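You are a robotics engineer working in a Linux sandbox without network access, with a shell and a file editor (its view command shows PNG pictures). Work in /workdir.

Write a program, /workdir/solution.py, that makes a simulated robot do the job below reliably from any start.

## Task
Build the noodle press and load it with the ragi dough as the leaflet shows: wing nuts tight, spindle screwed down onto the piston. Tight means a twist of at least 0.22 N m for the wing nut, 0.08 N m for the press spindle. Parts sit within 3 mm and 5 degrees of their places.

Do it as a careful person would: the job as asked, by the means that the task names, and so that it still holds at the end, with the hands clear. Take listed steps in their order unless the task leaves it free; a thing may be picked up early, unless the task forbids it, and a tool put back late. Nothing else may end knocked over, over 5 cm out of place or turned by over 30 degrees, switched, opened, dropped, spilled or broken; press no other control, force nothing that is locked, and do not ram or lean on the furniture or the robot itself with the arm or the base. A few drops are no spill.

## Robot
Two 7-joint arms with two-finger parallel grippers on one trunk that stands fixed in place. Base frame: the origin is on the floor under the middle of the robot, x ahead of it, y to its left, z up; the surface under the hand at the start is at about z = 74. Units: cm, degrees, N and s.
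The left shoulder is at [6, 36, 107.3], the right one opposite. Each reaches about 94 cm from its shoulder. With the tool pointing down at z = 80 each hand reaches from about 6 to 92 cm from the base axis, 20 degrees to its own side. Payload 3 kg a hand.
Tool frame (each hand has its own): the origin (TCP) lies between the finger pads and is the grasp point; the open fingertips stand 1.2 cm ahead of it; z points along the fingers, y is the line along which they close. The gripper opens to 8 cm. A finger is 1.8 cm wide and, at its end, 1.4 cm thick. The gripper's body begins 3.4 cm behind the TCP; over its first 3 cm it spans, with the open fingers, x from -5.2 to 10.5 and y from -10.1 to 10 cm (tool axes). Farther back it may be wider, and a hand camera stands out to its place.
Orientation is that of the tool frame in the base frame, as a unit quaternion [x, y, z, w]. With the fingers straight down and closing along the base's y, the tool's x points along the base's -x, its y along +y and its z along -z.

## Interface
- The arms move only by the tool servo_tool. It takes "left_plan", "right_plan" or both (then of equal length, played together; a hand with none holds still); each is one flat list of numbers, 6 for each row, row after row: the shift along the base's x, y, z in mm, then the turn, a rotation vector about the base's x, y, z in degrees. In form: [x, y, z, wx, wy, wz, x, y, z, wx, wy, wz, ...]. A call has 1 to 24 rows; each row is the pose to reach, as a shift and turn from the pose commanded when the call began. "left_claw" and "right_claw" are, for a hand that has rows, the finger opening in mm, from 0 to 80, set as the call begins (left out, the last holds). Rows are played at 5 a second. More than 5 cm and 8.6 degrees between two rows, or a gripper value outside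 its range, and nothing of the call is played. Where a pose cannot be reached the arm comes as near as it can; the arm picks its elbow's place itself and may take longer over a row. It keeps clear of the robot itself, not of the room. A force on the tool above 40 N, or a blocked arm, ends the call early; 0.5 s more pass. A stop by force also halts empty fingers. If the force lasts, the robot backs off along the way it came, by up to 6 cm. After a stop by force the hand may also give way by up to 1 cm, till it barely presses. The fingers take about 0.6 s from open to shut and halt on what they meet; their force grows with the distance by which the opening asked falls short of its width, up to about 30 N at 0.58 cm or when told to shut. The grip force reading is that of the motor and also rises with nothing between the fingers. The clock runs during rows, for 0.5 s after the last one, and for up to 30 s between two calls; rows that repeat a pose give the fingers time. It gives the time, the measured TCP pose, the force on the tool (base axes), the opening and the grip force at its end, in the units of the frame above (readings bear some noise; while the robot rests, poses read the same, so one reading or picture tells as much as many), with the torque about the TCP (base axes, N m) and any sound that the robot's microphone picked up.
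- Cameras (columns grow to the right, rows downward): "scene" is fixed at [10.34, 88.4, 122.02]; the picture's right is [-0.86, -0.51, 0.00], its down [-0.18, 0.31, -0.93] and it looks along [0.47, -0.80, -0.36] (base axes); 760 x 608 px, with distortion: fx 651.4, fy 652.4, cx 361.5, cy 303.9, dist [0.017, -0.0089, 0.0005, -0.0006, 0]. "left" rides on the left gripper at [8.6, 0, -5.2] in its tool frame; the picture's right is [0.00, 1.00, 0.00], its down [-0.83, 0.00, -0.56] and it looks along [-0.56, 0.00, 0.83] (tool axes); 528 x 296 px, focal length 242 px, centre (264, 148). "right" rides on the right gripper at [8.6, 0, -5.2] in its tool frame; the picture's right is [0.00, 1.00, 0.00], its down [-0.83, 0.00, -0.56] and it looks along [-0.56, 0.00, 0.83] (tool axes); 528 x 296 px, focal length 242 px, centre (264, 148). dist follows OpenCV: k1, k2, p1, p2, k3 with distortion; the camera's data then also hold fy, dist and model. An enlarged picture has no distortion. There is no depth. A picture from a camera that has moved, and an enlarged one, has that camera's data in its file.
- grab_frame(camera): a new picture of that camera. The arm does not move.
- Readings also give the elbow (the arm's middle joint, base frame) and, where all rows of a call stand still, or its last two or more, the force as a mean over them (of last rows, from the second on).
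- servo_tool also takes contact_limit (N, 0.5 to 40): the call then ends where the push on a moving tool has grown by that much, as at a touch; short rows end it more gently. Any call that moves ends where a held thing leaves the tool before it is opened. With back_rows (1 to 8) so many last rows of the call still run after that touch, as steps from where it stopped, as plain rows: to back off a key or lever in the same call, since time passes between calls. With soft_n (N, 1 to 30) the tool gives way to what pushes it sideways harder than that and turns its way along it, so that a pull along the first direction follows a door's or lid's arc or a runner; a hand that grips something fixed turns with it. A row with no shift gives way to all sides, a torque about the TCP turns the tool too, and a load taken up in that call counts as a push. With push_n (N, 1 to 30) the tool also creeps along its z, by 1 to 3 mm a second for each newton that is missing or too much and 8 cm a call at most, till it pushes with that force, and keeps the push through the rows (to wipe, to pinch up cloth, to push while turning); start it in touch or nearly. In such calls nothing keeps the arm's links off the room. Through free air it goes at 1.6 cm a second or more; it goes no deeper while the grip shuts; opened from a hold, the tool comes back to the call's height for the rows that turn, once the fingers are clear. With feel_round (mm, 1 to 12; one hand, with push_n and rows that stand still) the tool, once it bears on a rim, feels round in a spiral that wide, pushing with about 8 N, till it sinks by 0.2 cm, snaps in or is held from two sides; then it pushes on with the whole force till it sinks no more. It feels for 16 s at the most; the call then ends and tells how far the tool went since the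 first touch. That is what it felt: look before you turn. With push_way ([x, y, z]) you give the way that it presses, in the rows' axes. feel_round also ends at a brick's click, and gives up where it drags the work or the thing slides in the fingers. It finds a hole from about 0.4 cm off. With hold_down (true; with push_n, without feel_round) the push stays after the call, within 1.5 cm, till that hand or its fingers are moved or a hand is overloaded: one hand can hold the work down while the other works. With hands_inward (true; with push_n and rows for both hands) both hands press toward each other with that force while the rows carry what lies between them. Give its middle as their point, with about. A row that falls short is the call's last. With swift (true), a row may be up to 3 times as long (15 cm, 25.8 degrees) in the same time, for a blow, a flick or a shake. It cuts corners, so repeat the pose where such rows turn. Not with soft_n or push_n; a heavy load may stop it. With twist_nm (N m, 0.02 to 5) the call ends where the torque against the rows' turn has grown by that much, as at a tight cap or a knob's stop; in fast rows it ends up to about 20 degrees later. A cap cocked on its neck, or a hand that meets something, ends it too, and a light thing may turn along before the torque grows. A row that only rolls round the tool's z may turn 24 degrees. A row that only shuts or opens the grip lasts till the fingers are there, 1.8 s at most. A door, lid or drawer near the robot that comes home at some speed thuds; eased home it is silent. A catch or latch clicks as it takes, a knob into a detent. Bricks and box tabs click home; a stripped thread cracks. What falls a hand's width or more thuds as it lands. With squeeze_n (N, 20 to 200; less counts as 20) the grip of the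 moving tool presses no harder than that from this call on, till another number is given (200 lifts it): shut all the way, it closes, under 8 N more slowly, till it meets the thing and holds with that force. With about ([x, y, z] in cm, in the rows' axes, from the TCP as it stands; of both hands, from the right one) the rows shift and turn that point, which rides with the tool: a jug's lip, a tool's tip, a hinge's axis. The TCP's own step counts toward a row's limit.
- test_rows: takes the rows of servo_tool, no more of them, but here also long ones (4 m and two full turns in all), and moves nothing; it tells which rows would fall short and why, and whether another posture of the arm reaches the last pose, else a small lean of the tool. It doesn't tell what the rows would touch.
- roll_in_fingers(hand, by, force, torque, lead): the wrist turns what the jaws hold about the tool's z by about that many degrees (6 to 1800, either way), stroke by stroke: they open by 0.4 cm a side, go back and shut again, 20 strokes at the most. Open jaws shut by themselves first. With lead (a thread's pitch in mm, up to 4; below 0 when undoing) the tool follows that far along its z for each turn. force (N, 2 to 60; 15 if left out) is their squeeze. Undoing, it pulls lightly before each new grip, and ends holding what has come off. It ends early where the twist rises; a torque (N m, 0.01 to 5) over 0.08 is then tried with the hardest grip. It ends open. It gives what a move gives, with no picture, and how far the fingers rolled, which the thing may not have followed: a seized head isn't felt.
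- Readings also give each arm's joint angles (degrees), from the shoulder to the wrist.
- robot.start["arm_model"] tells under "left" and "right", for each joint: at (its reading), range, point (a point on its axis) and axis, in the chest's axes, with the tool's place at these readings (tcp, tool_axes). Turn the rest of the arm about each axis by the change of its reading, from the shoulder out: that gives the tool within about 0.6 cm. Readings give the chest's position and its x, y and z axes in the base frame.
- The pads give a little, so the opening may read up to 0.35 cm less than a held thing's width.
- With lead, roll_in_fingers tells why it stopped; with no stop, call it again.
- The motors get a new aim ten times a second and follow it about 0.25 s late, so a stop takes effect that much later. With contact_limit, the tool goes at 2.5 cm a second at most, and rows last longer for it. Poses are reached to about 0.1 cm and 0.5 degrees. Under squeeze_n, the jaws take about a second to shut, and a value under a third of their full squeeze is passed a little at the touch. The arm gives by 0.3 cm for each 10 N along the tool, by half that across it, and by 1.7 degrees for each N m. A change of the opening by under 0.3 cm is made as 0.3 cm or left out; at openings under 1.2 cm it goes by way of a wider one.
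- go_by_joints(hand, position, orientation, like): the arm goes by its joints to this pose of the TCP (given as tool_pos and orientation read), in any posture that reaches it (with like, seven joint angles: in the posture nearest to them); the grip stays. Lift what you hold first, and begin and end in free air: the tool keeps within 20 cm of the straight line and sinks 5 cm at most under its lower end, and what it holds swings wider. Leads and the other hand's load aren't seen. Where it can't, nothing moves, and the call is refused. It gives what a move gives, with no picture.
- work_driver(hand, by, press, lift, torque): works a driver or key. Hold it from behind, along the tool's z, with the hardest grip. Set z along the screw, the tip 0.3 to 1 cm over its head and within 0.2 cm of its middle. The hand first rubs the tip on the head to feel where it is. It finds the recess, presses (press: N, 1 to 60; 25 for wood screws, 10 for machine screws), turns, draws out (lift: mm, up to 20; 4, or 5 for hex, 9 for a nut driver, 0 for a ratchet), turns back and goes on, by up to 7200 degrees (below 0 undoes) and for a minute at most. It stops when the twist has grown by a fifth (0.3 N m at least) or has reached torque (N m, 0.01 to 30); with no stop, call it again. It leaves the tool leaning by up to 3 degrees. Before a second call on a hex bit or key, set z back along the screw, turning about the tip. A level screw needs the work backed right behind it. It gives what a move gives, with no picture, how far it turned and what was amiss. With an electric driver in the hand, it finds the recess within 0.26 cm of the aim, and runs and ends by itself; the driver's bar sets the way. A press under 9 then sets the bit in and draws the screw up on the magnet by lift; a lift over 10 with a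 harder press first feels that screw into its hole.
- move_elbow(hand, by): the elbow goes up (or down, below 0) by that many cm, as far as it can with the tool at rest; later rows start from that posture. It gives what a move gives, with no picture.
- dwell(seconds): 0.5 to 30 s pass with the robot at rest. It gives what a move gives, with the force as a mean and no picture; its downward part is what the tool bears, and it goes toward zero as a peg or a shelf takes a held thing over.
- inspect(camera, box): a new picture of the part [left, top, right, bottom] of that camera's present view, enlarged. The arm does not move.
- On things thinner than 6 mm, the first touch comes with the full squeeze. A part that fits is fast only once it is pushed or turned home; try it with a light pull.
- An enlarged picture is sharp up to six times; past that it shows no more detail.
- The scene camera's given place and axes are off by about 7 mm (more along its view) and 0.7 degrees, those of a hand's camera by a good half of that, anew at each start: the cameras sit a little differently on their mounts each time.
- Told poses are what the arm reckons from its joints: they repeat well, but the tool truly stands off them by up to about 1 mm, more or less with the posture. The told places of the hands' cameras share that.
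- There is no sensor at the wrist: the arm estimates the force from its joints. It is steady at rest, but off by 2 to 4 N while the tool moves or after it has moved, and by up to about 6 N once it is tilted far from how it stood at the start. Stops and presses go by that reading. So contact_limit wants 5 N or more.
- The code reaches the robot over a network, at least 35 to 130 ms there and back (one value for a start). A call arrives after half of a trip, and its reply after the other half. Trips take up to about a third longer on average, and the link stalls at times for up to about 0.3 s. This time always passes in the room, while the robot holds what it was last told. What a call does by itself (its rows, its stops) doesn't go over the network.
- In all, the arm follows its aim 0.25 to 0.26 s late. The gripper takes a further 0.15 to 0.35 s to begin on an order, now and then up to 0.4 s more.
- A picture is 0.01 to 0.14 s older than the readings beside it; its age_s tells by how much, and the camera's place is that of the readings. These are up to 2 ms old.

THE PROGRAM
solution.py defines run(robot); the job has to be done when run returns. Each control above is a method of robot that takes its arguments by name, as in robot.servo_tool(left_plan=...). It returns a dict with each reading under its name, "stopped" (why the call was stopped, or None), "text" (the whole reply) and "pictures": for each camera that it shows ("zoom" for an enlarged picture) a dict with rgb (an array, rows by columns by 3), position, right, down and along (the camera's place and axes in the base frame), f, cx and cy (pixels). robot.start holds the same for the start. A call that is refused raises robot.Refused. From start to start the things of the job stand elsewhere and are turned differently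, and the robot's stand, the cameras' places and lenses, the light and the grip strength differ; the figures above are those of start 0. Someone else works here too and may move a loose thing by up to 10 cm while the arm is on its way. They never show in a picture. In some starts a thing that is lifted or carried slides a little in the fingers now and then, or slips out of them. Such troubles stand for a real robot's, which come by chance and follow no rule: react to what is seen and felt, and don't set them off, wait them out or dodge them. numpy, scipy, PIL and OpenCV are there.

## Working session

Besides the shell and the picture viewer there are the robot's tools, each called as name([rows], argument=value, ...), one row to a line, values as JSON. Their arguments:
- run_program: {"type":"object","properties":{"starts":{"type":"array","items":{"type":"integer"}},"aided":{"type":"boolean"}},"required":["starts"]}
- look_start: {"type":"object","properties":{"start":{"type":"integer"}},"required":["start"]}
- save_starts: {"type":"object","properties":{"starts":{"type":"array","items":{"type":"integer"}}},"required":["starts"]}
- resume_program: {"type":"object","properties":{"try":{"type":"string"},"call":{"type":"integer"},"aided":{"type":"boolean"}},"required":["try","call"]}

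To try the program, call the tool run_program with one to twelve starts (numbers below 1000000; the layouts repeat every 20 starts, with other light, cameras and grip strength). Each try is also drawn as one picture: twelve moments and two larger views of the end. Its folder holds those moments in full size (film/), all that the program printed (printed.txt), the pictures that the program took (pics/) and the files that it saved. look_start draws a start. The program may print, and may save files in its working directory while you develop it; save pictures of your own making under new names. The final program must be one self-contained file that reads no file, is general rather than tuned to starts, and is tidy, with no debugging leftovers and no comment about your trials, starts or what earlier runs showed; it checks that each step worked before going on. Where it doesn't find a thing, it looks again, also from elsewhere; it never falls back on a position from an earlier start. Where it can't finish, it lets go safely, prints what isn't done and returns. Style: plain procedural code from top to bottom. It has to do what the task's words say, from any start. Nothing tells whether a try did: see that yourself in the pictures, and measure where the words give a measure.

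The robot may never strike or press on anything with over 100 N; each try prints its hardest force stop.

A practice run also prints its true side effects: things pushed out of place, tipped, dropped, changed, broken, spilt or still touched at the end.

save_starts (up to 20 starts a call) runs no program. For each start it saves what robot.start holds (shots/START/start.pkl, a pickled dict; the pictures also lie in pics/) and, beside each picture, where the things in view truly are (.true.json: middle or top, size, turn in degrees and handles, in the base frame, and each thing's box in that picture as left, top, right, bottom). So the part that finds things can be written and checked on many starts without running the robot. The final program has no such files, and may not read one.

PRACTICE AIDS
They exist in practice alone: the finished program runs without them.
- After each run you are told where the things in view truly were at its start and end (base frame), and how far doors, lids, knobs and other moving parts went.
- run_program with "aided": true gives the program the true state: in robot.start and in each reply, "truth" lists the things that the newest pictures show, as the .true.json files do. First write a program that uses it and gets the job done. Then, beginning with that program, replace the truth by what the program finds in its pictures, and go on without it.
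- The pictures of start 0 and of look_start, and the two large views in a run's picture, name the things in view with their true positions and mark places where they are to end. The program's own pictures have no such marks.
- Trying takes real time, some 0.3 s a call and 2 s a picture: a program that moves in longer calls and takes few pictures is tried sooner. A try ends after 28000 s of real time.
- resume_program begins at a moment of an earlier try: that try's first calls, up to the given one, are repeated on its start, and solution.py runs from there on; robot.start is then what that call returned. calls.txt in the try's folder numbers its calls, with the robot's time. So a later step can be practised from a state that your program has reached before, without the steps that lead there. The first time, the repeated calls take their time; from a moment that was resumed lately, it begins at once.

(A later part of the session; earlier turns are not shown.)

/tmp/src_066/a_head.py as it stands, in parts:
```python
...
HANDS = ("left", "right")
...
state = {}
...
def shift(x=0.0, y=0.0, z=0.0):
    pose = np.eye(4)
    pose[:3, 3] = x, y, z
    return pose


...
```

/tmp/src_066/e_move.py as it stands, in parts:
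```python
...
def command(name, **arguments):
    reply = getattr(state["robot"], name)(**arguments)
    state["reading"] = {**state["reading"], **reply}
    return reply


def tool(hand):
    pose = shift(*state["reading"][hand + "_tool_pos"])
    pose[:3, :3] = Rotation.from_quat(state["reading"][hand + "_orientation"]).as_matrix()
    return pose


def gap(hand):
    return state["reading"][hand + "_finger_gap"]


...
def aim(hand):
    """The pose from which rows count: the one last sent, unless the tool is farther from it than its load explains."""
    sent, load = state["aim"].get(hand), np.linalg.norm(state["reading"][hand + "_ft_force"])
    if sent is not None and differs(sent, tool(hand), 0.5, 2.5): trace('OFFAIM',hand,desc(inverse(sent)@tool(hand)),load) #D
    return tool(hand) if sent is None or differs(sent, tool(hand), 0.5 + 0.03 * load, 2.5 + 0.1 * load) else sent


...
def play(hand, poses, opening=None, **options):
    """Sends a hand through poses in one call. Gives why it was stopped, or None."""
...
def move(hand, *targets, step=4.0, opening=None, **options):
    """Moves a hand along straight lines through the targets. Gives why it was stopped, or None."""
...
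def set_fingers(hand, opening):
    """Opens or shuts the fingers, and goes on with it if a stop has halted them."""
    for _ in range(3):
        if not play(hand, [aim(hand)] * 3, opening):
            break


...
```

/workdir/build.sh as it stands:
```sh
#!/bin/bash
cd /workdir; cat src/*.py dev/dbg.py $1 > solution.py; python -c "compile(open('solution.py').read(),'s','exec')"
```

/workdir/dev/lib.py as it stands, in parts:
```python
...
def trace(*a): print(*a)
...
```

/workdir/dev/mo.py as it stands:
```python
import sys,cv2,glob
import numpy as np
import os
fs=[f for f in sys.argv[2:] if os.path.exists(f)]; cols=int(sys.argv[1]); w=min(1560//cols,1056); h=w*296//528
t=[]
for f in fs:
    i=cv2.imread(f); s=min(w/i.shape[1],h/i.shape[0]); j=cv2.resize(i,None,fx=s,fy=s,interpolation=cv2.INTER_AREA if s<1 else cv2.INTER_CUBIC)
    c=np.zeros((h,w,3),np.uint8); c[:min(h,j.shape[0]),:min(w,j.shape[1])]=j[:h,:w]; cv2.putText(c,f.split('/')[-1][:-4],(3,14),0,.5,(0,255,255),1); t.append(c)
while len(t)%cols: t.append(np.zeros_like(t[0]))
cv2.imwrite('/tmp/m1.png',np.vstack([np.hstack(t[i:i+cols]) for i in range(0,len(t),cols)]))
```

```bash
cd /workdir && sed -n 305,365p runs/067_start166/calls.txt | cut -c1-200; grep -n "" runs/067_start166/trace.txt | awk -F'[][ ]' '$2>=305 && $2<=400' | cut -c1-220; ls runs/067_start166 | head -50; grep -n "DOUGH\|dough" src/b_shapes.py src/g_grip.py src/d_find.py src/c_fit.py
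```

```text
305 429.9 s servo_tool
306 430.8 s servo_tool
307 432.2 s servo_tool
308 433.8 s servo_tool
309 433.8 s inspect
310 434.2 s test_rows
311 434.3 s test_rows
312 436.7 s servo_tool
313 438.0 s servo_tool
314 438.1 s inspect
315 440.7 s servo_tool
316 440.8 s inspect
317 442.8 s servo_tool
318 444.2 s servo_tool
319 445.4 s servo_tool
320 446.8 s servo_tool
321 448.0 s servo_tool
322 449.1 s dwell
323 450.1 s dwell
324 451.2 s dwell
325 452.2 s dwell
326 453.8 s servo_tool
327 455.0 s servo_tool
328 456.8 s servo_tool
329 457.9 s dwell
330 459.0 s dwell
331 460.0 s dwell
332 461.1 s dwell
333 462.6 s servo_tool
334 463.8 s servo_tool
335 465.0 s servo_tool
336 466.2 s servo_tool
337 467.2 s dwell
338 468.3 s dwell
339 469.4 s dwell
340 470.4 s dwell
341 470.5 s inspect
342 471.7 s servo_tool
343 471.8 s inspect
344 475.7 s servo_tool
345 476.8 s servo_tool
346 476.9 s inspect
347 477.0 s grab_frame
348 477.1 s inspect
349 478.2 s servo_tool
350 481.0 s servo_tool
351 481.9 s servo_tool
352 482.0 s inspect
353 483.0 s servo_tool
354 484.0 s servo_tool
355 485.0 s servo_tool
356 485.9 s servo_tool
357 486.9 s servo_tool
358 487.9 s servo_tool
359 488.9 s servo_tool
360 489.8 s servo_tool
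361 491.4 s servo_tool
362 493.0 s servo_tool
363 493.0 s inspect
364 494.9 s servo_tool
365 497.0 s go_by_joints
129:[305 430]    left [-0.05  0.07]
130:[306 431]    left [-0.04  0.07]
131:[309 434] seated die  -0.04  -0.13  -0.07 rv [-0.   -0.27  0.24] 0.94
132:[309 434] saved s06 at call 309
133:[309 434] ===== 7 dough
134:[314 438] sight dough  -0.08   0.02  -0.03 rv [-0.01 -0.01  2.45] 1.00
135:[316 441] sight dough   0.02  -0.00  -0.04 rv [-0.03 -0.02  1.87] 1.00
136:[320 447] STOP stopped in row 3 (right hand): the held thing left the tool; the commanded pose is now the measured 
137:[325 452] pinch 3.5599999999999996 3.55 [0.4, 0.2, 0.1, 0.0]
138:[332 461] pinch 3.51 3.51 [0.1, 0.7, 0.5, 0.6]
139:[335 465] STOP stopped in row 3 (right hand): the held thing left the tool; the commanded pose is now the measured 
140:[340 470] pinch 3.46 3.4 [0.8, 1.1, 0.9, 0.3]
141:[340 470] gripped p [32.36  3.05 77.2 ] rv [-0.24  0.12 58.15] F [0.5, 2.6, -1.8] Tz 0.05 gap 3.4 0.3
142:[341 470] held dough  -0.02   0.05   0.19 rv [-0.03 -0.04 -0.  ] 0.82 gap 3.4 
143:[343 472] held dough  -0.02   0.05   0.08 rv [-0.34 -5.07  0.04] 0.94 gap 3.4 
144:[343 472] way 6 6 7 21 21 21 21 21 21 21 21
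145:[346 477] held dough   0.00  -0.00   0.02 rv [-0.    0.02  0.01] 0.96 gap 3.4 
146:[348 477] press  -0.01   0.01  -0.11 rv [-0.  0.  0.] 0.91
147:[349 478] err [ 0.01 -0.06  0.39] [ 0.04 -0.1  -0.14]
148:[351 482] down -0.01 p [46.43 19.53 88.23] rv [-3.24  4.44 59.76] F [0.9, 0.4, -1.4] Tz 0.1 gap 3.4 0.9
149:[352 482] centre dough part [0. 0. 0.] barrel [-0.04 -0.15  0.19] 0.80 offset [-0.02 -0.1 ]
150:[353 483]    left [0.06 0.03]
151:[354 484]    left [-0.   -0.07]
152:[355 485]    left [-0.01 -0.07]
153:[356 486]    left [-0.04  0.06]
154:[357 487]    left [0.06 0.01]
155:[358 488]    left [0.05 0.01]
156:[359 489]    left [-0.1  -0.01]
157:[360 490]    left [0.02 0.01]
158:[363 493] seated dough  -0.22  -0.50  -0.01 rv [ 0.11 -0.04 -0.19] 0.82
159:[363 493] dough colour 0.59 0.51 n 112
160:[363 493] saved s07 at call 363
161:[363 493] ===== 8 piston
162:[370 502] sight piston  -0.09   0.14  -0.13 rv [0.   0.01 0.  ] 0.98
163:[372 505] sight piston   0.09   0.04  -0.11 rv [-0.   -0.02 -0.72] 0.98
164:[374 509] gripped p [73.62 -1.53 77.1 ] rv [-0.12  0.   35.28] F [1.1, -0.6, -1.2] Tz 0.04 gap 1.52 44.3
165:[375 509] held piston  -0.01  -0.07   0.05 rv [-0.45 -1.79  0.21] 0.93 gap 1.52 
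166:[377 510] held piston  -0.01  -0.00  -0.00 rv [-0.3  -0.07 -0.05] 0.95 gap 1.52 
167:[377 510] way 6 6 6 6 11 11 11 11 11 11 11 7 12 13 13 21 21 21 21 21 18
168:[381 518] held piston  -0.01  -0.01   0.04 rv [-0.63  1.97  0.28] 0.98 gap 1.52 
169:[383 518] press  -0.01  -0.01  -0.11 rv [-0.    0.   -0.03] 0.83
170:[384 520] err [ 0.08 -0.08  0.46] [-0.17  0.01 -0.2 ]
171:[386 523] down 0.07 p [46.49 19.46 88.31] rv [-1.32 -0.72 59.74] F [2.0, 0.1, -2.5] Tz 0.11 gap 1.52 43.7
172:[387 523] centre piston part [0. 0. 0.] barrel [-0.02 -0.18  0.16] 0.74 offset [-0.1  -0.09]
173:[388 524]    left [-0.1  -0.09]
174:[389 525]    left [ 0.05 -0.01]
175:[390 526]    left [ 0.04 -0.01]
176:[391 527]    left [ 0.04 -0.  ]
177:[394 530] seated piston  -0.04  -0.17  -0.02 rv [1.22 0.66 0.05] 0.94
178:[394 530] saved s08 at call 394
179:[394 530] ===== 9 sleeve
calls.txt
film
film.png
known.pkl
o0121_sight_dish.jpg
o0123_sight_dish.jpg
o0126_held_dish.jpg
o0128_held_dish.jpg
o0131_held_dish.jpg
o0133_press.jpg
o0139_seated_dish.jpg
o0148_sight_leg.jpg
o0150_sight_leg.jpg
o0153_held_leg.jpg
o0155_held_leg.jpg
o0159_held_leg.jpg
o0161_press.jpg
o0167_seated_leg.jpg
o0174_sight_leg.jpg
o0176_sight_leg.jpg
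o0179_held_leg.jpg
o0181_held_leg.jpg
o0185_held_leg.jpg
o0187_press.jpg
o0196_seated_leg.jpg
o0203_sight_leg.jpg
o0205_sight_leg.jpg
o0208_held_leg.jpg
o0210_held_leg.jpg
o0213_held_leg.jpg
o0215_press.jpg
o0221_seated_leg.jpg
o0228_sight_cradle.jpg
o0230_sight_cradle.jpg
o0233_held_cradle.jpg
o0235_held_cradle.jpg
o0238_held_cradle.jpg
o0240_press.jpg
o0246_seated_cradle.jpg
o0255_sight_barrel.jpg
o0257_sight_barrel.jpg
o0260_held_barrel.jpg
o0262_held_barrel.jpg
o0265_held_barrel.jpg
o0267_press.jpg
o0273_seated_barrel.jpg
o0280_sight_die.jpg
o0282_sight_die.jpg
o0285_held_die.jpg
o0287_held_die.jpg
src/b_shapes.py:119:    ("dough", shift(z=BARREL + 0.55)),
src/b_shapes.py:126:FILLING = ("die", "dough", "piston")
src/b_shapes.py:147:    "dough": shape(lathe((1.7, 0), (1.92, 0.3), (1.92, 2.77), (1.65, 3.1), creases=())),
src/b_shapes.py:160:PINCHED_DOUGH = shape(solid_of(circle(1.92) * [1, 0.94], [(0, 0.89), (0.3, 1), (2.77, 1), (3.1, 0.86)], creases=()))
src/b_shapes.py:161:# How much nearer to the hand's camera the pinched dough's middle lies than its outline suggests.
src/b_shapes.py:162:DOUGH_BULGE = 0.15
src/g_grip.py:4:ACROSS = {"leg": (5.0, 2.3), "sleeve": (5.5, 1.8), "barrel": (5.6, 5.46), "die": (1.6, 4.72), "dough": (2.7, 3.84),
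src/g_grip.py:7:SIDEWAYS = {"leg": (4.5, 2.3, 0), "sleeve": (5.2, 1.8, 0), "barrel": (4.6, 5.46, 0), "dough": (2.0, 3.84, 10),
src/g_grip.py:9:REVERSIBLE = ("leg", "sleeve", "dough")
src/g_grip.py:88:    if length < 8 - PLAY and kind != "dough":
src/d_find.py:17:    "dough": [(shift(z=0.4), 3.3, 0), (np.eye(4), 2.9, 0), (lying(1.92, 3.1), 1.92, 180)],
src/d_find.py:26:HOLDERS = {"cradle": "pad", "dough": "saucer", "spindle": "block"}
src/d_find.py:28:           "spindle": "brown", "barrel": "brass", "dough": "brown", "piston": "brass", "die": "steel",
src/d_find.py:149:    freedom = [1, 1, 0.3 if kind in ("dough", "spindle") else 0.1, 0.2, 0.2, 15]
```

```bash
cd /workdir && cat dev/x26.py dev/x24.py dev/dbg.py; ls dev; ls runs/067_start166/*.pkl; ls runs | wc -l
```

```text
def run(robot):
    import glob
    best=None
    for d in glob.glob('/workdir/runs/064_start*/s15.pkl'):
        st=pickle.load(open(d,'rb'))
        e=sum(np.linalg.norm(np.array(st['reading'][h+'_tool_pos'])-robot.start[h+'_tool_pos']) for h in HANDS)
        if best is None or e<best[0]: best=(e,d)
    restore(robot,best[1]); state['reading']={**state['reading'],**robot.start}
    trace('RESULT',best,install(*STEPS[16]))
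    withdraw()
def run(robot):
    state.update(robot=robot, reading=robot.start, table=74.0, things=[], aim={}, beyond=[], working=None, held=None, mount={hand: np.eye(4) for hand in HANDS})
    hand=min(HANDS,key=lambda h: tool(h)[2,3])
    def tr(tag):
        raw=command('inspect',camera=hand,box=[132,74,396,222])
        show(hand,tag+' %s'%[ (t['name'][:6],t['centre'],t.get('yaw'),t.get('tilt'),t.get('foot_top_z')) for t in raw.get('truth',[]) if t['name'] in('head plate','press base')])
    tr('start')
    set_fingers(hand,4.4); tr('open'); set_fingers(hand,0); tr('shut')
    goal=raised(shift(z=-5)@tool(hand),16.39)
    for angle in (0.4,0.8,1.2,1.6):
        for s in (1,-1):
            play(hand,[goal@turn(z=s*angle)]*2); tr('rock %.1f'%(s*angle))
    play(hand,[goal]*2); tr('mid')
    set_fingers(hand,4.4); tr('open')
import pickle,time,sys,os
np.set_printoptions(precision=2,suppress=True,linewidth=200)
_log=[]
def trace(*a):
    with open('trace.txt','a') as f: print('[%d %.0f]'%(state.get('calls',0),state['reading']['clock']),*a,file=f)
def desc(p): return '%6.2f %6.2f %6.2f rv %s'%(*p[:3,3],np.round(rotation_vector(p),2))
_command=command
def command(name,**k):
    r=_command(name,**k); state['calls']=state.get('calls',0)+1
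    if r.get('stopped'): trace('STOP',r['stopped'][:100])
    e=extra(r)
    if name not in('inspect','grab_frame') and e and 'every row is' not in e: trace('   >',name,e[:200])
    return r
def extra(r):
    return ' | '.join(l for l in r['text'].split('\n') if l and not l.startswith(('stopped in','left_','right_','left j','right j','chest','clock','truth','stops so far')))
def show(h,tag=''):
    r=state['reading']; p=tool(h)
    trace(tag,'p',p[:3,3],'rv',rotation_vector(p@np.diag([-1.,1,-1,1])),'F',r[h+'_ft_force'],'Tz',r[h+'_wrist_torque'][2],'gap',r[h+'_finger_gap'],r[h+'_finger_force'])
def save(name):
    pickle.dump({k:v for k,v in state.items() if k not in('robot','lens')},open(name+'.pkl','wb')); trace('saved',name,'at call',state['calls'])
def restore(robot,path):
    state.update(pickle.load(open(path,'rb'))); state['robot']=robot
    state['lens']={h:dict(rgb=np.zeros((296,528,3)),f=241.9,cx=264,cy=148) for h in HANDS}
    if os.path.exists(os.path.dirname(path)+'/pics/000_left.json'):
        import json
        for h in HANDS: state['lens'][h]['f']=json.load(open(os.path.dirname(path)+f'/pics/000_{h}.json'))['f']
def overlay(pic,items,name,blockers=()):
    im=cv2.resize(pic['rgb'][:,:,::-1],None,fx=2,fy=2,interpolation=cv2.INTER_CUBIC).copy()
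    for form,pose in items:
        P,_,_,_,good=edge_equations(pic,form,pose,0.05,[b for b in [*items,*blockers] if b[1] is not pose])
        for u,g in zip(project(pic,P)[0],good):
            cv2.circle(im,(int((u[0]*2-.5)*16),int((u[1]*2-.5)*16)),14,(0,255,0) if g else (0,0,255),-1,cv2.LINE_AA,4)
    cv2.imwrite('o%04d_%s.jpg'%(state['calls'],name.replace(' ','_')),im)
NAMES={'press base':'base','steel noodle dish':'dish','barrel cradle':'cradle','head plate':'head plate','press barrel':'barrel','noodle die':'die','ragi dough':'dough','brass piston':'piston','black press leg':'leg','steel press sleeve':'sleeve','wing nut':'wing nut','press spindle':'spindle'}
_command2=command
def command(name,**k):
    r=_command2(name,**k)
    if r.get('truth'): state['truth']=r['truth']
    return r
def true_error(kind,pose,frame):
    if 'truth' not in state: return ''
    mid=apply(pose,SHAPES[kind]['middle'])
    ts=[t for t in state['truth'] if NAMES.get(t.get('name'))==kind]
    if not ts: return 'no truth'
    t=min(ts,key=lambda t:np.linalg.norm(t['centre']-mid))
    return 'TRUE err %s in tool %s tilt %s/%.1f'%((t['centre']-mid)@frame[:3,:3],apply(inverse(frame),t['centre']),t.get('tilt'),lean(pose))

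_look_for=look_for
def look_for(thing):
    near=thing['pose'][:3,3].copy()
    r=_look_for(thing)
    trace('LOOKED',thing['kind'],r,'near',near,'est',apply(thing['pose'],SHAPES[thing['kind']]['middle']),'%.0f'%lean(thing['pose']),[(t['centre'],t.get('tilt')) for t in state.get('truth',[]) if NAMES.get(t.get('name'))==thing['kind']])
    return r

_command3=command
def command(name,**k):
    r=_command3(name,**k)
    seen=state.setdefault('seen',{})
    for t in r.get('truth') or []:
        key=t.get('id') or t.get('name'); c=np.array(t['centre'])
        old=seen.setdefault(key,[])
        if not any(np.linalg.norm(c-o)<1.0 for o in old):
            held=state.get('held')
            n=COUNTS.get(NAMES.get(t.get('name')),1)
            if len(old)>=n and not (held and held['kind']==NAMES.get(t.get('name'))) and not (state['things'] and np.linalg.norm(c[:2]-the('base')['pose'][:2,3])<8): trace('MOVED',key,c,t.get('tilt'),'was',old[:3])
            old.append(c)
    return r
base0.py
cal1.py
cal2.npy
cal2.py
cal3.npy
cal3.py
cal4.npy
cal4.py
dbg.py
dims.py
drops.py
drops2.py
e1.py
e2.py
e3.py
fit0.py
leaf.py
lib.py
mo.py
mos.py
names.py
near.py
press_flat.txt
r1.py
s1.py
sub.py
sum.sh
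t1.py
t10.py
t11.py
t12.py
t13.py
t14.py
t2.py
t20.py
t21.py
t22.py
t23.py
t24.py
t25.py
t26.py
t27.py
t28.py
t29.py
t3.py
t30.py
t31.py
t32.py
t33.py
t4.py
t5.py
t6.py
t7.py
t8.py
t9.py
util.py
v1.py
v2.py
v3.py
x0.py
x1.py
x10.py
x11.py
x12.py
x13.py
x14.py
x15.py
x16.py
x17.py
x18.py
x19.py
x2.py
x20.py
x21.py
x22.py
x23.py
x24.py
x25.py
x26.py
x3.py
x4.py
x5.py
x6.py
x7.py
x8.py
x9.py
runs/067_start166/known.pkl
runs/067_start166/s00.pkl
runs/067_start166/s01.pkl
runs/067_start166/s02.pkl
runs/067_start166/s03.pkl
runs/067_start166/s04.pkl
runs/067_start166/s05.pkl
runs/067_start166/s06.pkl
runs/067_start166/s07.pkl
runs/067_start166/s08.pkl
runs/067_start166/s09.pkl
runs/067_start166/s10.pkl
runs/067_start166/s11.pkl
runs/067_start166/s12.pkl
runs/067_start166/s13.pkl
runs/067_start166/s14.pkl
runs/067_start166/s15.pkl
runs/067_start166/s16.pkl
184
```

```bash
cd /workdir && for d in runs/0[56]*_start*; do if [ -f $d/trace.txt ]; then awk -v d=$d '/===== 7 dough/{f=1} /===== 8/{f=0} f&&/STOP|pinch/{print d, $0}' $d/trace.txt | cut -c1-170; fi; done | grep -B1 -A3 STOP | head -120
```

```text
runs/053_start60 [337 511] STOP stopped in row 3 (right hand): the held thing left the tool; the commanded pose is now the measured 
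runs/053_start60 [342 517] pinch 3.5599999999999996 3.45 [2.3, 1.3, 1.9, 1.7]
runs/053_start61 [345 524] STOP stopped in row 3 (left hand): the held thing left the tool; the commanded pose is now the measured o
runs/053_start61 [350 530] pinch 3.5599999999999996 3.5 [1.5, 1.8, 1.5, 1.6]
runs/053_start62 [331 491] pinch 3.5599999999999996 3.55 [1.7, 1.7, 1.0, 1.2]
runs/053_start62 [333 492] STOP stopped in row 1 (left hand): the held thing left the tool; the commanded pose is now the measured o
runs/053_start63 [311 457] STOP stopped in row 3 (right hand): the held thing left the tool; the commanded pose is now the measured 
runs/053_start63 [316 462] pinch 3.5599999999999996 3.52 [1.2, 1.5, 1.1, 1.4]
runs/053_start64 [315 444] pinch 3.5599999999999996 3.57 [1.7, 0.8, 1.3, 1.2]
runs/053_start64 [317 445] STOP stopped in row 1 (left hand): the held thing left the tool; the commanded pose is now the measured o
runs/053_start65 [318 456] pinch 3.5599999999999996 3.59 [1.2, 0.5, 1.1, 0.9]
runs/053_start65 [320 457] STOP stopped in row 1 (left hand): the held thing left the tool; the commanded pose is now the measured o
runs/053_start66 [409 601] STOP stopped in row 3 (right hand): the held thing left the tool; the commanded pose is now the measured 
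runs/053_start66 [414 606] pinch 3.5599999999999996 3.59 [1.0, 0.0, 0.4, 0.2]
runs/053_start66 [421 614] pinch 3.51 3.51 [1.0, 0.3, 0.9, 1.1]
runs/053_start66 [423 615] STOP stopped in row 1 (right hand): the held thing left the tool; the commanded pose is now the measured 
runs/053_start67 [340 490] pinch 3.5599999999999996 3.6 [0.8, 0.8, 0.9, 0.6]
runs/053_start68 [407 606] STOP stopped in row 3 (left hand): the held thing left the tool; the commanded pose is now the measured o
runs/053_start68 [412 611] pinch 3.5599999999999996 3.58 [0.5, 0.7, 0.4, 0.2]
runs/053_start68 [419 620] pinch 3.51 3.53 [1.3, 0.9, 0.7, 0.3]
runs/053_start68 [421 621] STOP stopped in row 1 (left hand): the held thing left the tool; the commanded pose is now the measured o
runs/053_start69 [327 497] STOP stopped in row 3 (right hand): the held thing left the tool; the commanded pose is now the measured 
runs/053_start69 [332 502] pinch 3.5599999999999996 3.55 [1.5, 0.7, 1.3, 1.4]
runs/054_start65 [321 463] pinch 3.5599999999999996 3.59 [0.8, 0.8, 1.5, 0.6]
runs/054_start70 [313 437] STOP stopped in row 3 (left hand): the held thing left the tool; the commanded pose is now the measured o
runs/054_start70 [318 442] pinch 3.5599999999999996 3.53 [1.8, 1.1, 1.5, 1.5]
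runs/054_start71 [318 433] STOP stopped in row 3 (left hand): the held thing left the tool; the commanded pose is now the measured o
runs/054_start71 [323 438] pinch 3.5599999999999996 3.55 [0.7, 0.5, 0.7, 0.8]
runs/054_start72 [304 437] pinch 3.5599999999999996 3.58 [1.1, 0.7, 2.0, 1.7]
runs/054_start73 [338 502] pinch 3.5599999999999996 3.57 [0.9, 1.3, 1.2, 1.2]
runs/054_start73 [340 503] STOP stopped in row 1 (left hand): the held thing left the tool; the commanded pose is now the measured o
runs/054_start74 [323 473] STOP stopped in row 3 (left hand): the held thing left the tool; the commanded pose is now the measured o
runs/054_start74 [328 479] pinch 3.5599999999999996 3.5 [1.6, 1.7, 1.8, 1.8]
runs/054_start75 [343 486] pinch 3.5599999999999996 3.58 [1.0, 0.4, 1.4, 0.9]
runs/054_start75 [347 489] STOP stopped in row 6 (left hand): the held thing left the tool; the commanded pose is now the measured o
runs/054_start75 [378 543] pinch 3.5599999999999996 3.56 [1.5, 1.8, 1.1, 1.2]
runs/054_start75 [380 544] STOP stopped in row 1 (left hand): the held thing left the tool; the commanded pose is now the measured o
runs/054_start75 [399 565] STOP stopped in row 3 (left hand): the held thing left the tool; the commanded pose is now the measured o
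runs/054_start75 [404 571] pinch 3.5599999999999996 3.52 [2.2, 1.2, 1.5, 1.7]
runs/054_start76 [303 414] pinch 3.5599999999999996 3.59 [0.6, 0.4, 1.1, 1.3]
runs/054_start77 [310 443] STOP stopped in row 3 (left hand): the held thing left the tool; the commanded pose is now the measured o
runs/054_start77 [315 448] pinch 3.5599999999999996 3.53 [0.8, 1.9, 0.8, 1.6]
runs/054_start78 [313 465] STOP stopped in row 3 (left hand): the held thing left the tool; the commanded pose is now the measured o
runs/054_start78 [318 470] pinch 3.5599999999999996 3.54 [0.4, 0.5, 0.4, 0.6]
runs/054_start78 [321 474] STOP stopped in row 3 (left hand): the held thing left the tool; the commanded pose is now the measured o
runs/054_start78 [326 480] pinch 3.51 3.54 [0.8, 0.2, 0.9, 0.5]
runs/054_start78 [333 489] pinch 3.46 3.48 [0.7, 0.5, 0.8, 0.7]
runs/064_start110 [350 531] pinch 3.5599999999999996 3.56 [1.3, 1.5, 1.3, 1.4]
runs/064_start110 [352 532] STOP stopped in row 1 (left hand): the held thing left the tool; the commanded pose is now the measured o
runs/064_start111 [323 448] STOP stopped in row 3 (left hand): the held thing left the tool; the commanded pose is now the measured o
runs/064_start111 [328 453] pinch 3.5599999999999996 3.53 [1.4, 1.6, 1.7, 1.5]
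runs/064_start112 [320 475] pinch 3.5599999999999996 3.5 [1.4, 1.1, 1.4, 1.0]
runs/064_start112 [322 476] STOP stopped in row 1 (left hand): the held thing left the tool; the commanded pose is now the measured o
runs/064_start113 [309 453] pinch 3.5599999999999996 3.58 [1.2, 1.0, 1.0, 1.8]
runs/064_start114 [347 521] STOP stopped in row 3 (left hand): the held thing left the tool; the commanded pose is now the measured o
runs/064_start114 [352 527] pinch 3.5599999999999996 3.57 [1.0, 1.0, 1.2, 1.6]
runs/064_start115 [316 472] pinch 3.5599999999999996 3.59 [0.9, 0.9, 1.7, 1.6]
runs/064_start116 [331 464] STOP stopped in row 3 (left hand): the held thing left the tool; the commanded pose is now the measured o
runs/064_start116 [336 469] pinch 3.5599999999999996 3.49 [1.4, 1.6, 1.8, 1.0]
runs/064_start117 [323 459] pinch 3.5599999999999996 3.52 [1.9, 1.5, 1.6, 1.7]
runs/064_start117 [325 460] STOP stopped in row 1 (left hand): the held thing left the tool; the commanded pose is now the measured o
runs/064_start118 [313 462] STOP stopped in row 3 (right hand): the held thing left the tool; the commanded pose is now the measured 
runs/064_start118 [318 467] pinch 3.5599999999999996 3.49 [1.6, 1.7, 1.9, 1.2]
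runs/064_start119 [306 447] STOP stopped in row 3 (right hand): the held thing left the tool; the commanded pose is now the measured 
runs/064_start119 [311 452] pinch 3.5599999999999996 3.53 [1.8, 1.5, 1.6, 1.8]
runs/064_start120 [314 472] STOP stopped in row 3 (right hand): the held thing left the tool; the commanded pose is now the measured 
runs/064_start120 [319 478] pinch 3.5599999999999996 3.6 [0.4, 0.4, 0.4, 0.7]
runs/064_start120 [326 486] pinch 3.51 3.5 [1.0, 0.0, 0.6, 1.1]
runs/064_start120 [328 487] STOP stopped in row 1 (right hand): the held thing left the tool; the commanded pose is now the measured 
runs/064_start125 [396 546] STOP stopped in row 3 (left hand): the held thing left the tool; the commanded pose is now the measured o
runs/064_start125 [401 552] pinch 3.5599999999999996 3.54 [0.6, 0.2, 0.9, 0.9]
runs/064_start125 [441 607] pinch 3.5599999999999996 3.58 [0.0, 0.3, 0.4, 0.2]
runs/064_start125 [444 611] STOP stopped in row 3 (left hand): the held thing left the tool; the commanded pose is now the measured o
runs/064_start125 [449 616] pinch 3.51 3.5 [0.3, 1.1, 0.8, 0.5]
runs/066_start121 [378 565] STOP stopped in row 3 (left hand): the held thing left the tool; the commanded pose is now the measured o
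runs/066_start121 [383 571] pinch 3.5599999999999996 3.56 [1.4, 1.4, 1.3, 1.0]
runs/066_start122 [329 490] STOP stopped in row 3 (left hand): the held thing left the tool; the commanded pose is now the measured o
runs/066_start122 [334 495] pinch 3.5599999999999996 3.43 [2.1, 2.8, 2.2, 2.3]
runs/066_start123 [315 436] STOP stopped in row 3 (right hand): the held thing left the tool; the commanded pose is now the measured 
runs/066_start123 [320 441] pinch 3.5599999999999996 3.59 [0.3, 1.1, 0.5, 0.2]
runs/066_start123 [327 449] pinch 3.51 3.51 [0.9, 0.5, 1.0, 0.8]
runs/066_start123 [329 450] STOP stopped in row 1 (right hand): the held thing left the tool; the commanded pose is now the measured 
runs/066_start124 [326 467] pinch 3.5599999999999996 3.57 [0.7, 1.0, 1.4, 0.6]
runs/066_start124 [328 468] STOP stopped in row 1 (left hand): the held thing left the tool; the commanded pose is now the measured o
runs/066_start126 [348 485] pinch 3.5599999999999996 3.56 [1.0, 0.8, 1.2, 1.3]
runs/066_start126 [350 486] STOP stopped in row 1 (right hand): the held thing left the tool; the commanded pose is now the measured 
runs/066_start127 [337 475] STOP stopped in row 3 (left hand): the held thing left the tool; the commanded pose is now the measured o
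runs/066_start127 [342 481] pinch 3.5599999999999996 3.46 [1.3, 1.9, 1.3, 2.0]
runs/066_start128 [390 550] pinch 3.5599999999999996 3.54 [1.3, 1.3, 1.2, 1.2]
runs/066_start128 [392 551] STOP stopped in row 1 (left hand): the held thing left the tool; the commanded pose is now the measured o
runs/066_start129 [372 507] pinch 3.5599999999999996 3.56 [0.8, 1.1, 0.7, 1.1]
runs/066_start132 [322 454] STOP stopped in row 3 (left hand): the held thing left the tool; the commanded pose is now the measured o
runs/066_start132 [327 460] pinch 3.5599999999999996 3.56 [0.7, 1.8, 1.7, 1.0]
runs/066_start136 [306 454] STOP stopped in row 3 (left hand): the held thing left the tool; the commanded pose is now the measured o
runs/066_start136 [311 460] pinch 3.5599999999999996 3.52 [1.1, 1.3, 1.8, 1.8]
runs/066_start139 [328 467] pinch 3.5599999999999996 3.55 [0.9, 1.1, 1.4, 0.9]
runs/066_start139 [330 468] STOP stopped in row 1 (right hand): the held thing left the tool; the commanded pose is now the measured 
runs/066_start145 [321 480] pinch 3.5599999999999996 3.59 [1.1, 1.3, 1.0, 0.4]
runs/066_start145 [323 481] STOP stopped in row 1 (left hand): the held thing left the tool; the commanded pose is now the measured o
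runs/067_start150 [313 447] STOP stopped in row 3 (left hand): the held thing left the tool; the commanded pose is now the measured o
runs/067_start150 [318 453] pinch 3.5599999999999996 3.47 [1.9, 1.8, 1.4, 1.1]
runs/067_start151 [378 532] pinch 3.5599999999999996 3.58 [1.0, 1.8, 1.4, 1.2]
runs/067_start153 [309 469] STOP stopped in row 3 (left hand): the held thing left the tool; the commanded pose is now the measured o
runs/067_start153 [314 475] pinch 3.5599999999999996 3.56 [0.9, 0.9, 0.8, 1.4]
runs/067_start154 [338 499] STOP stopped in row 2 (left hand): the held thing left the tool; the commanded pose is now the measured o
runs/067_start154 [343 505] pinch 3.5599999999999996 3.56 [0.7, 0.7, 0.9, 1.3]
runs/067_start155 [315 447] STOP stopped in row 3 (left hand): the held thing left the tool; the commanded pose is now the measured o
runs/067_start155 [320 452] pinch 3.5599999999999996 3.49 [1.5, 1.8, 2.0, 2.1]
runs/067_start157 [315 450] pinch 3.5599999999999996 3.52 [1.6, 1.9, 1.5, 1.1]
runs/067_start157 [317 451] STOP stopped in row 1 (left hand): the held thing left the tool; the commanded pose is now the measured o
runs/067_start158 [319 470] pinch 3.5599999999999996 3.56 [1.3, 1.5, 0.8, 1.2]
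runs/067_start158 [321 471] STOP stopped in row 1 (right hand): the held thing left the tool; the commanded pose is now the measured 
runs/067_start160 [321 464] pinch 3.5599999999999996 3.55 [1.4, 1.2, 1.0, 1.2]
runs/067_start160 [323 464] STOP stopped in row 1 (right hand): the held thing left the tool; the commanded pose is now the measured 
runs/067_start161 [321 467] STOP stopped in row 3 (right hand): the held thing left the tool; the commanded pose is now the measured 
runs/067_start161 [326 473] pinch 3.5599999999999996 3.42 [2.3, 2.0, 2.6, 2.3]
runs/067_start166 [320 447] STOP stopped in row 3 (right hand): the held thing left the tool; the commanded pose is now the measured 
runs/067_start166 [325 452] pinch 3.5599999999999996 3.55 [0.4, 0.2, 0.1, 0.0]
runs/067_start166 [332 461] pinch 3.51 3.51 [0.1, 0.7, 0.5, 0.6]
runs/067_start166 [335 465] STOP stopped in row 3 (right hand): the held thing left the tool; the commanded pose is now the measured 
```

```bash
cd /workdir && ls runs/067_start166/ | grep -v "^o0\|pkl"; ls runs/067_start166/ | grep "^o03[0-6]"; cat runs/067_start166/printed.txt | tail -20; python dev/mo.py 3 runs/067_start166/o0314* runs/067_start166/o0316* runs/067_start166/o0341* runs/067_start166/o0343* runs/067_start166/o0352* runs/067_start166/o0363*
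```

```text
calls.txt
film
film.png
pics
printed.txt
solution.py
trace.txt
o0309_seated_die.jpg
o0314_sight_dough.jpg
o0316_sight_dough.jpg
o0341_held_dough.jpg
o0343_held_dough.jpg
o0346_held_dough.jpg
o0348_press.jpg
o0352_centre.jpg
o0363_seated_dough.jpg
The press is built and loaded.
```

View /tmp/m1.png

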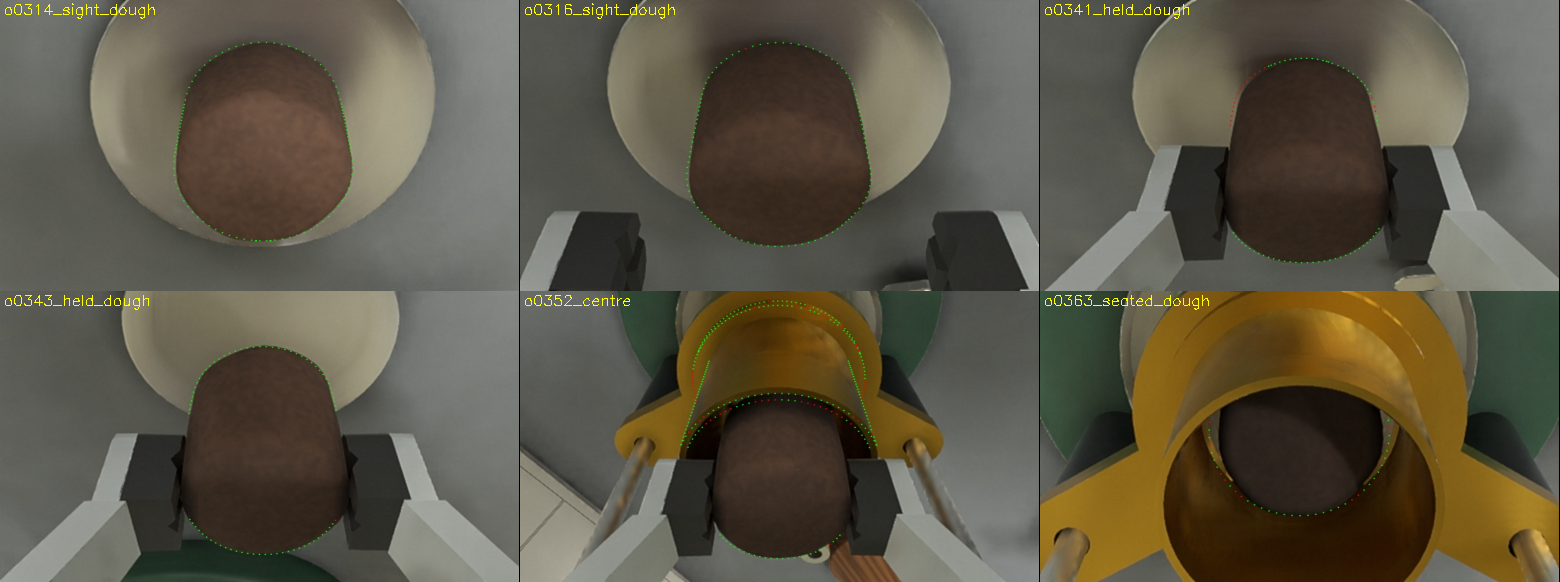

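```bash
cd /workdir && cat > dev/x27.py <<'EOF'
def run(robot):
    state.update(robot=robot, reading=robot.start, table=74.0, things=[], aim={}, beyond=[], working=None, held=None, mount={hand: np.eye(4) for hand in HANDS})
    hand=min(HANDS,key=lambda h: tool(h)[2,3])
    def tr(tag):
        f=[command("dwell", seconds=0.5)[hand + "_finger_force"] for _ in range(4)]
        raw=command('inspect',camera=hand,box=[132,74,396,222])
        trace(tag,gap(hand),f,[ {k:v for k,v in t.items() if k not in('box','name')} for t in raw.get('truth',[]) if t['name']=='ragi dough'])
    tr('start')
    for opening in (3.80,3.74,3.68,3.62,3.56,3.51,3.46):
        for more in (0.7,0.34,0):
            set_fingers(hand,opening+more); trace('  ask %.2f'%(opening+more),gap(hand),state['reading'][hand+'_finger_force'])
        tr('pinch %.2f'%opening)
    set_fingers(hand,5); tr('open')
EOF
./build.sh dev/x27.py; grep -n "^PLAY\|^ACROSS" -A1 src/g_grip.py
```

```text
4:ACROSS = {"leg": (5.0, 2.3), "sleeve": (5.5, 1.8), "barrel": (5.6, 5.46), "die": (1.6, 4.72), "dough": (2.7, 3.84),
5-          "piston": (3.0, 1.56), "head plate": (2.15, 3.4)}
--
11:PLAY = 1.6
12-
```

resume_program(try="067_start166", call=317, aided=true)

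```text
start 166: the program ran to its end; ended at 516 s after 70 calls; force stops 0; side effects: none; picture: runs/068_start166/film.png
truly, at the start (base frame, cm): press base middle [46.5, 19.6, 82.0], turned -90.0 degrees; steel noodle dish middle [35.2, 35.7, 75.2], turned -86.0 degrees; barrel cradle middle [52.3, 43.6, 75.8], turned -82.0 degrees; head plate middle [49.9, 64.7, 75.0], turned 69.0 degrees; press barrel middle [46.3, 1.1, 77.0], turned 98.0 degrees; noodle die middle [57.8, -2.9, 74.6], turned -134.0 degrees; ragi dough middle [32.5, 3.0, 75.9], turned -96.0 degrees; brass piston middle [73.7, -1.4, 75.6], turned 6.0 degrees; black press leg middle [47.5, -8.4, 76.7], turned 54.0 degrees; steel press sleeve middle [51.6, 32.9, 77.1], turned 8.0 degrees; black press leg middle [64.2, 9.2, 76.7], turned 175.0 degrees; steel press sleeve middle [30.9, -14.9, 77.1], turned 100.0 degrees; black press leg middle [29.4, -7.8, 76.7], turned -158.0 degrees; steel press sleeve middle [63.5, 4.3, 77.1], turned -37.0 degrees; wing nut middle [50.9, -21.8, 74.9], turned 174.0 degrees; wing nut middle [39.9, -9.3, 74.9], turned -133.0 degrees
truly, at the end (base frame, cm): press base middle [46.5, 19.6, 82.0], turned -90.0 degrees; steel noodle dish middle [46.6, 19.6, 77.0], turned -133.0 degrees; barrel cradle middle [48.2, 19.6, 81.7], turned -90.0 degrees; head plate middle [49.9, 64.7, 75.0], turned 69.0 degrees; press barrel middle [46.5, 19.5, 83.9], turned 113.0 degrees; noodle die middle [46.4, 19.4, 81.8], turned -107.0 degrees; ragi dough middle [32.4, 3.1, 75.9], turned -95.0 degrees; brass piston middle [73.7, -1.4, 75.6], turned 6.0 degrees; steel press sleeve middle [51.6, 32.9, 77.1], turned 8.0 degrees; black press leg middle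 [43.1, 13.7, 78.5], turned 97.0 degrees; steel press sleeve middle [30.9, -14.9, 77.1], turned 100.0 degrees; black press leg middle [53.3, 19.6, 78.5], turned -105.0 degrees; steel press sleeve middle [63.5, 4.3, 77.1], turned -37.0 degrees; wing nut middle [50.9, -21.8, 74.9], turned 174.0 degrees; wing nut middle [39.9, -9.3, 74.9], turned -133.0 degrees; wing nut middle [32.5, 13.0, 74.9], turned 105.0 degrees
```

```bash
cd /workdir && cat runs/068_start166/trace.txt | cut -c1-330
```

```text
[5 449] start 5.48 [0.0, 0.1, 0.1, 0.1] [{'centre': [32.5, 3.0, 75.9], 'size': [3.9, 3.9, 3.1], 'yaw': -96.0, 'tilt': 0, 'foot_top_z': [74.4, 77.5]}]
[6 451]   ask 4.50 4.48 0.1
[7 452]   ask 4.14 4.18 0.1
[8 453]   ask 3.80 3.77 0.6
[13 457] pinch 3.80 3.77 [0.6, 0.4, 0.4, 0.3] [{'centre': [32.4, 3.1, 75.9], 'size': [3.9, 3.9, 3.1], 'yaw': -96.0, 'tilt': 0, 'foot_top_z': [74.4, 77.5]}]
[14 459]   ask 4.44 4.48 0.2
[15 460]   ask 4.08 4.07 0.0
[16 461]   ask 3.74 3.55 1.2
[21 466] pinch 3.74 3.85 [0.0, 0.2, 0.1, 0.2] [{'centre': [32.4, 3.1, 75.9], 'size': [3.9, 3.9, 3.1], 'yaw': -96.0, 'tilt': 0, 'foot_top_z': [74.4, 77.5]}]
[22 467]   ask 4.38 4.33 0.0
[23 468]   ask 4.02 4.03 0.2
[24 470] STOP stopped in row 3 (right hand): the held thing left the tool; the commanded pose is now the measured 
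[25 471]   ask 3.68 3.66 1.1
[30 475] pinch 3.68 3.66 [0.8, 1.0, 0.0, 1.1] [{'centre': [32.4, 3.1, 76.0], 'size': [3.9, 3.9, 3.1], 'yaw': -96.0, 'tilt': 0, 'foot_top_z': [74.4, 77.5]}]
[31 476]   ask 4.32 4.37 0.1
[32 478]   ask 3.96 3.96 0.1
[33 479]   ask 3.62 3.51 1.4
[38 483] pinch 3.62 3.51 [1.5, 1.8, 1.5, 1.2] [{'centre': [32.4, 3.1, 75.9], 'size': [3.9, 3.9, 3.1], 'yaw': -95.0, 'tilt': 0, 'foot_top_z': [74.4, 77.5]}]
[39 484]   ask 4.26 4.29 0.0
[40 486]   ask 3.90 3.89 0.0
[41 487] STOP stopped in row 3 (right hand): the held thing left the tool; the commanded pose is now the measured 
[42 488]   ask 3.56 3.51 1.2
[47 493] pinch 3.56 3.51 [1.7, 1.4, 1.3, 1.5] [{'centre': [32.4, 3.1, 76.0], 'size': [3.9, 3.9, 3.1], 'yaw': -95.0, 'tilt': 0, 'foot_top_z': [74.4, 77.5]}]
[48 494]   ask 4.21 4.22 0.1
[49 495]   ask 3.85 3.89 0.1
[50 497]   ask 3.51 3.51 1.2
[55 501] pinch 3.51 3.51 [0.7, 1.0, 1.4, 1.5] [{'centre': [32.4, 3.1, 76.0], 'size': [3.9, 3.9, 3.1], 'yaw': -95.0, 'tilt': 0, 'foot_top_z': [74.4, 77.5]}]
[56 502]   ask 4.16 4.14 0.1
[57 504]   ask 3.80 3.85 0.1
[58 505] STOP stopped in row 3 (right hand): the held thing left the tool; the commanded pose is now the measured 
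[59 506]   ask 3.46 3.37 2.1
[64 510] pinch 3.46 3.37 [2.6, 2.1, 2.5, 1.9] [{'centre': [32.4, 3.1, 76.0], 'size': [3.9, 3.9, 3.1], 'yaw': -95.0, 'tilt': 0, 'foot_top_z': [74.4, 77.5]}]
[70 516] open 5.0 [0.1, 0.2, 0.0, 0.1] [{'centre': [32.4, 3.1, 75.9], 'size': [3.9, 3.9, 3.1], 'yaw': -95.0, 'tilt': 0, 'foot_top_z': [74.4, 77.5]}]
```

```bash
cd /workdir && cat > dev/x28.py <<'EOF'
def run(robot):
    state.update(robot=robot, reading=robot.start, table=74.0, things=[], aim={}, beyond=[], working=None, held=None, mount={hand: np.eye(4) for hand in HANDS})
    hand=min(HANDS,key=lambda h: tool(h)[2,3])
    def tr(tag):
        f=[command("dwell", seconds=0.5)[hand + "_finger_force"] for _ in range(4)]
        raw=command('inspect',camera=hand,box=[132,74,396,222])
        cv2.imwrite('p_%s.png'%tag,raw['pictures']['zoom']['rgb'][:,:,::-1])
        trace(tag,gap(hand),f,[ {k:v for k,v in t.items() if k not in('box','name')} for t in raw.get('truth',[]) if t['name']=='ragi dough'])
    trace(robot.start.get('text'))
    tr('start')
    set_fingers(hand,5); tr('open')
EOF
./build.sh dev/x28.py
```

```text
(no output)
```

resume_program(try="067_start166", call=320, aided=true)

```text
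start 166: the program ran to its end; ended at 459 s after 11 calls; force stops 0; side effects: none; picture: runs/069_start166/film.png
truly, at the start (base frame, cm): press base middle [46.5, 19.6, 82.0], turned -90.0 degrees; steel noodle dish middle [35.2, 35.7, 75.2], turned -86.0 degrees; barrel cradle middle [52.3, 43.6, 75.8], turned -82.0 degrees; head plate middle [49.9, 64.7, 75.0], turned 69.0 degrees; press barrel middle [46.3, 1.1, 77.0], turned 98.0 degrees; noodle die middle [57.8, -2.9, 74.6], turned -134.0 degrees; ragi dough middle [32.5, 3.0, 75.9], turned -96.0 degrees; brass piston middle [73.7, -1.4, 75.6], turned 6.0 degrees; black press leg middle [47.5, -8.4, 76.7], turned 54.0 degrees; steel press sleeve middle [51.6, 32.9, 77.1], turned 8.0 degrees; black press leg middle [64.2, 9.2, 76.7], turned 175.0 degrees; steel press sleeve middle [30.9, -14.9, 77.1], turned 100.0 degrees; black press leg middle [29.4, -7.8, 76.7], turned -158.0 degrees; steel press sleeve middle [63.5, 4.3, 77.1], turned -37.0 degrees; wing nut middle [50.9, -21.8, 74.9], turned 174.0 degrees; wing nut middle [39.9, -9.3, 74.9], turned -133.0 degrees
truly, at the end (base frame, cm): press base middle [46.5, 19.6, 82.0], turned -90.0 degrees; steel noodle dish middle [46.6, 19.6, 77.0], turned -133.0 degrees; barrel cradle middle [48.2, 19.6, 81.7], turned -90.0 degrees; head plate middle [49.9, 64.7, 75.0], turned 69.0 degrees; press barrel middle [46.5, 19.5, 83.9], turned 113.0 degrees; ragi dough middle [32.4, 3.1, 75.9], turned -95.0 degrees; brass piston middle [73.7, -1.4, 75.6], turned 6.0 degrees; black press leg middle [43.1, 25.5, 78.5], turned 86.0 degrees; steel press sleeve middle [51.6, 32.9, 77.1], turned 8.0 degrees; steel press sleeve middle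 [30.9, -14.9, 77.1], turned 100.0 degrees; black press leg middle [53.3, 19.6, 78.5], turned -105.0 degrees; steel press sleeve middle [63.5, 4.3, 77.1], turned -37.0 degrees; wing nut middle [50.9, -21.8, 74.9], turned 174.0 degrees; wing nut middle [39.9, -9.3, 74.9], turned -133.0 degrees; wing nut middle [32.5, 13.0, 74.9], turned 105.0 degrees; press spindle middle [32.7, 48.4, 79.0], turned -33.0 degrees
```

```bash
cd /workdir && cat runs/069_start166/trace.txt | cut -c1-330; python dev/mo.py 2 runs/069_start166/p_*.png
```

```text
[0 449] clock: 449.0
left_tool_pos: [28.05, 60.01, 111.02]
left_orientation: [-0.173, 0.985, -0.001, -0.002]
left_ft_force: [-0.9, -3.3, 0.6]
left_mean force: [-0.9, -3.25, 0.54]
left_wrist_torque: [0.3, -0.21, 0.24]
left_finger_gap: 2.18
left_finger_force: 0.1
left_joint angles: [-69.3, -44.6, 18.3, 150.6, 13.2, 73.2, -40.2]
left_elbow: [2.5, 19.49, 135.3]
right_tool_pos: [32.29, 2.96, 77.09]
right_orientation: [-0.483, 0.875, -0.002, -0.001]
right_ft_force: [0.5, -0.5, 0.7]
right_mean force: [0.5, -0.63, 1.16]
right_wrist_torque: [-0.14, 0.26, -0.08]
right_finger_gap: 3.29
right_finger_force: 4.1
right_joint angles: [48.3, 24.3, 6.0, 140.8, -9.8, 15.5, 5.5]
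right_elbow: [18.99, -20.11, 132.71]
right joints allow a turn about the tool's z of: [170.0, -250.0]
chest position: [-0.01, 0.0, 107.3]
chest axes: [[1.0, 0.0, 0.0], [0.0, 1.0, 0.0], [0.0, 0.0, 1.0]]
stopped in row 3 (right hand): the held thing left the tool; the commanded pose is now the measured one
[5 453] start 3.59 [11.6, 0.1, 0.1, 0.0] [{'centre': [32.4, 3.1, 75.9], 'size': [3.9, 3.9, 3.1], 'yaw': -95.0, 'tilt': 0, 'foot_top_z': [74.4, 77.5]}]
[11 459] open 5.0 [0.0, 0.0, 0.0, 0.0] [{'centre': [32.4, 3.1, 75.9], 'size': [3.9, 3.9, 3.1], 'yaw': -95.0, 'tilt': 0, 'foot_top_z': [74.4, 77.5]}]
```

View /tmp/m1.png

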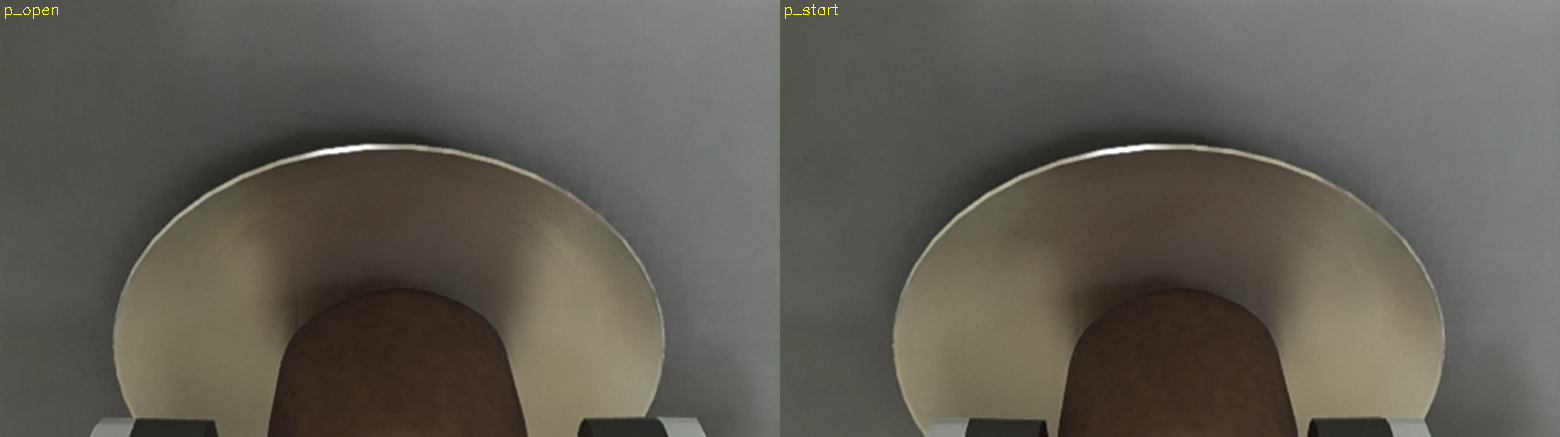

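```bash
cd /workdir && cat > dev/x29.py <<'EOF'
def run(robot):
    state.update(robot=robot, reading=robot.start, table=74.0, things=[], aim={}, beyond=[], working=None, held=None, mount={hand: np.eye(4) for hand in HANDS})
    hand=min(HANDS,key=lambda h: tool(h)[2,3])
    move(hand,shift(z=6)@aim(hand))
    for step in (0.16,0.22,0.34,0.45,0.7,1.2):
        out=[]
        for k in range(24):
            set_fingers(hand,3.6+step+0.8)
            set_fingers(hand,3.6+step); g0=gap(hand)
            s=play(hand,[aim(hand)],3.6); g1=gap(hand); f1=state['reading'][hand+'_finger_force']
            gs=[g1]
            for j in range(2):
                command('dwell',seconds=0.5); gs.append(gap(hand))
            out.append('%.2f>%s'%(g0,'/'.join('%.2f'%g for g in gs)))
        trace('step',step,' '.join(out))
EOF
./build.sh dev/x29.py
```

```text
(no output)
```

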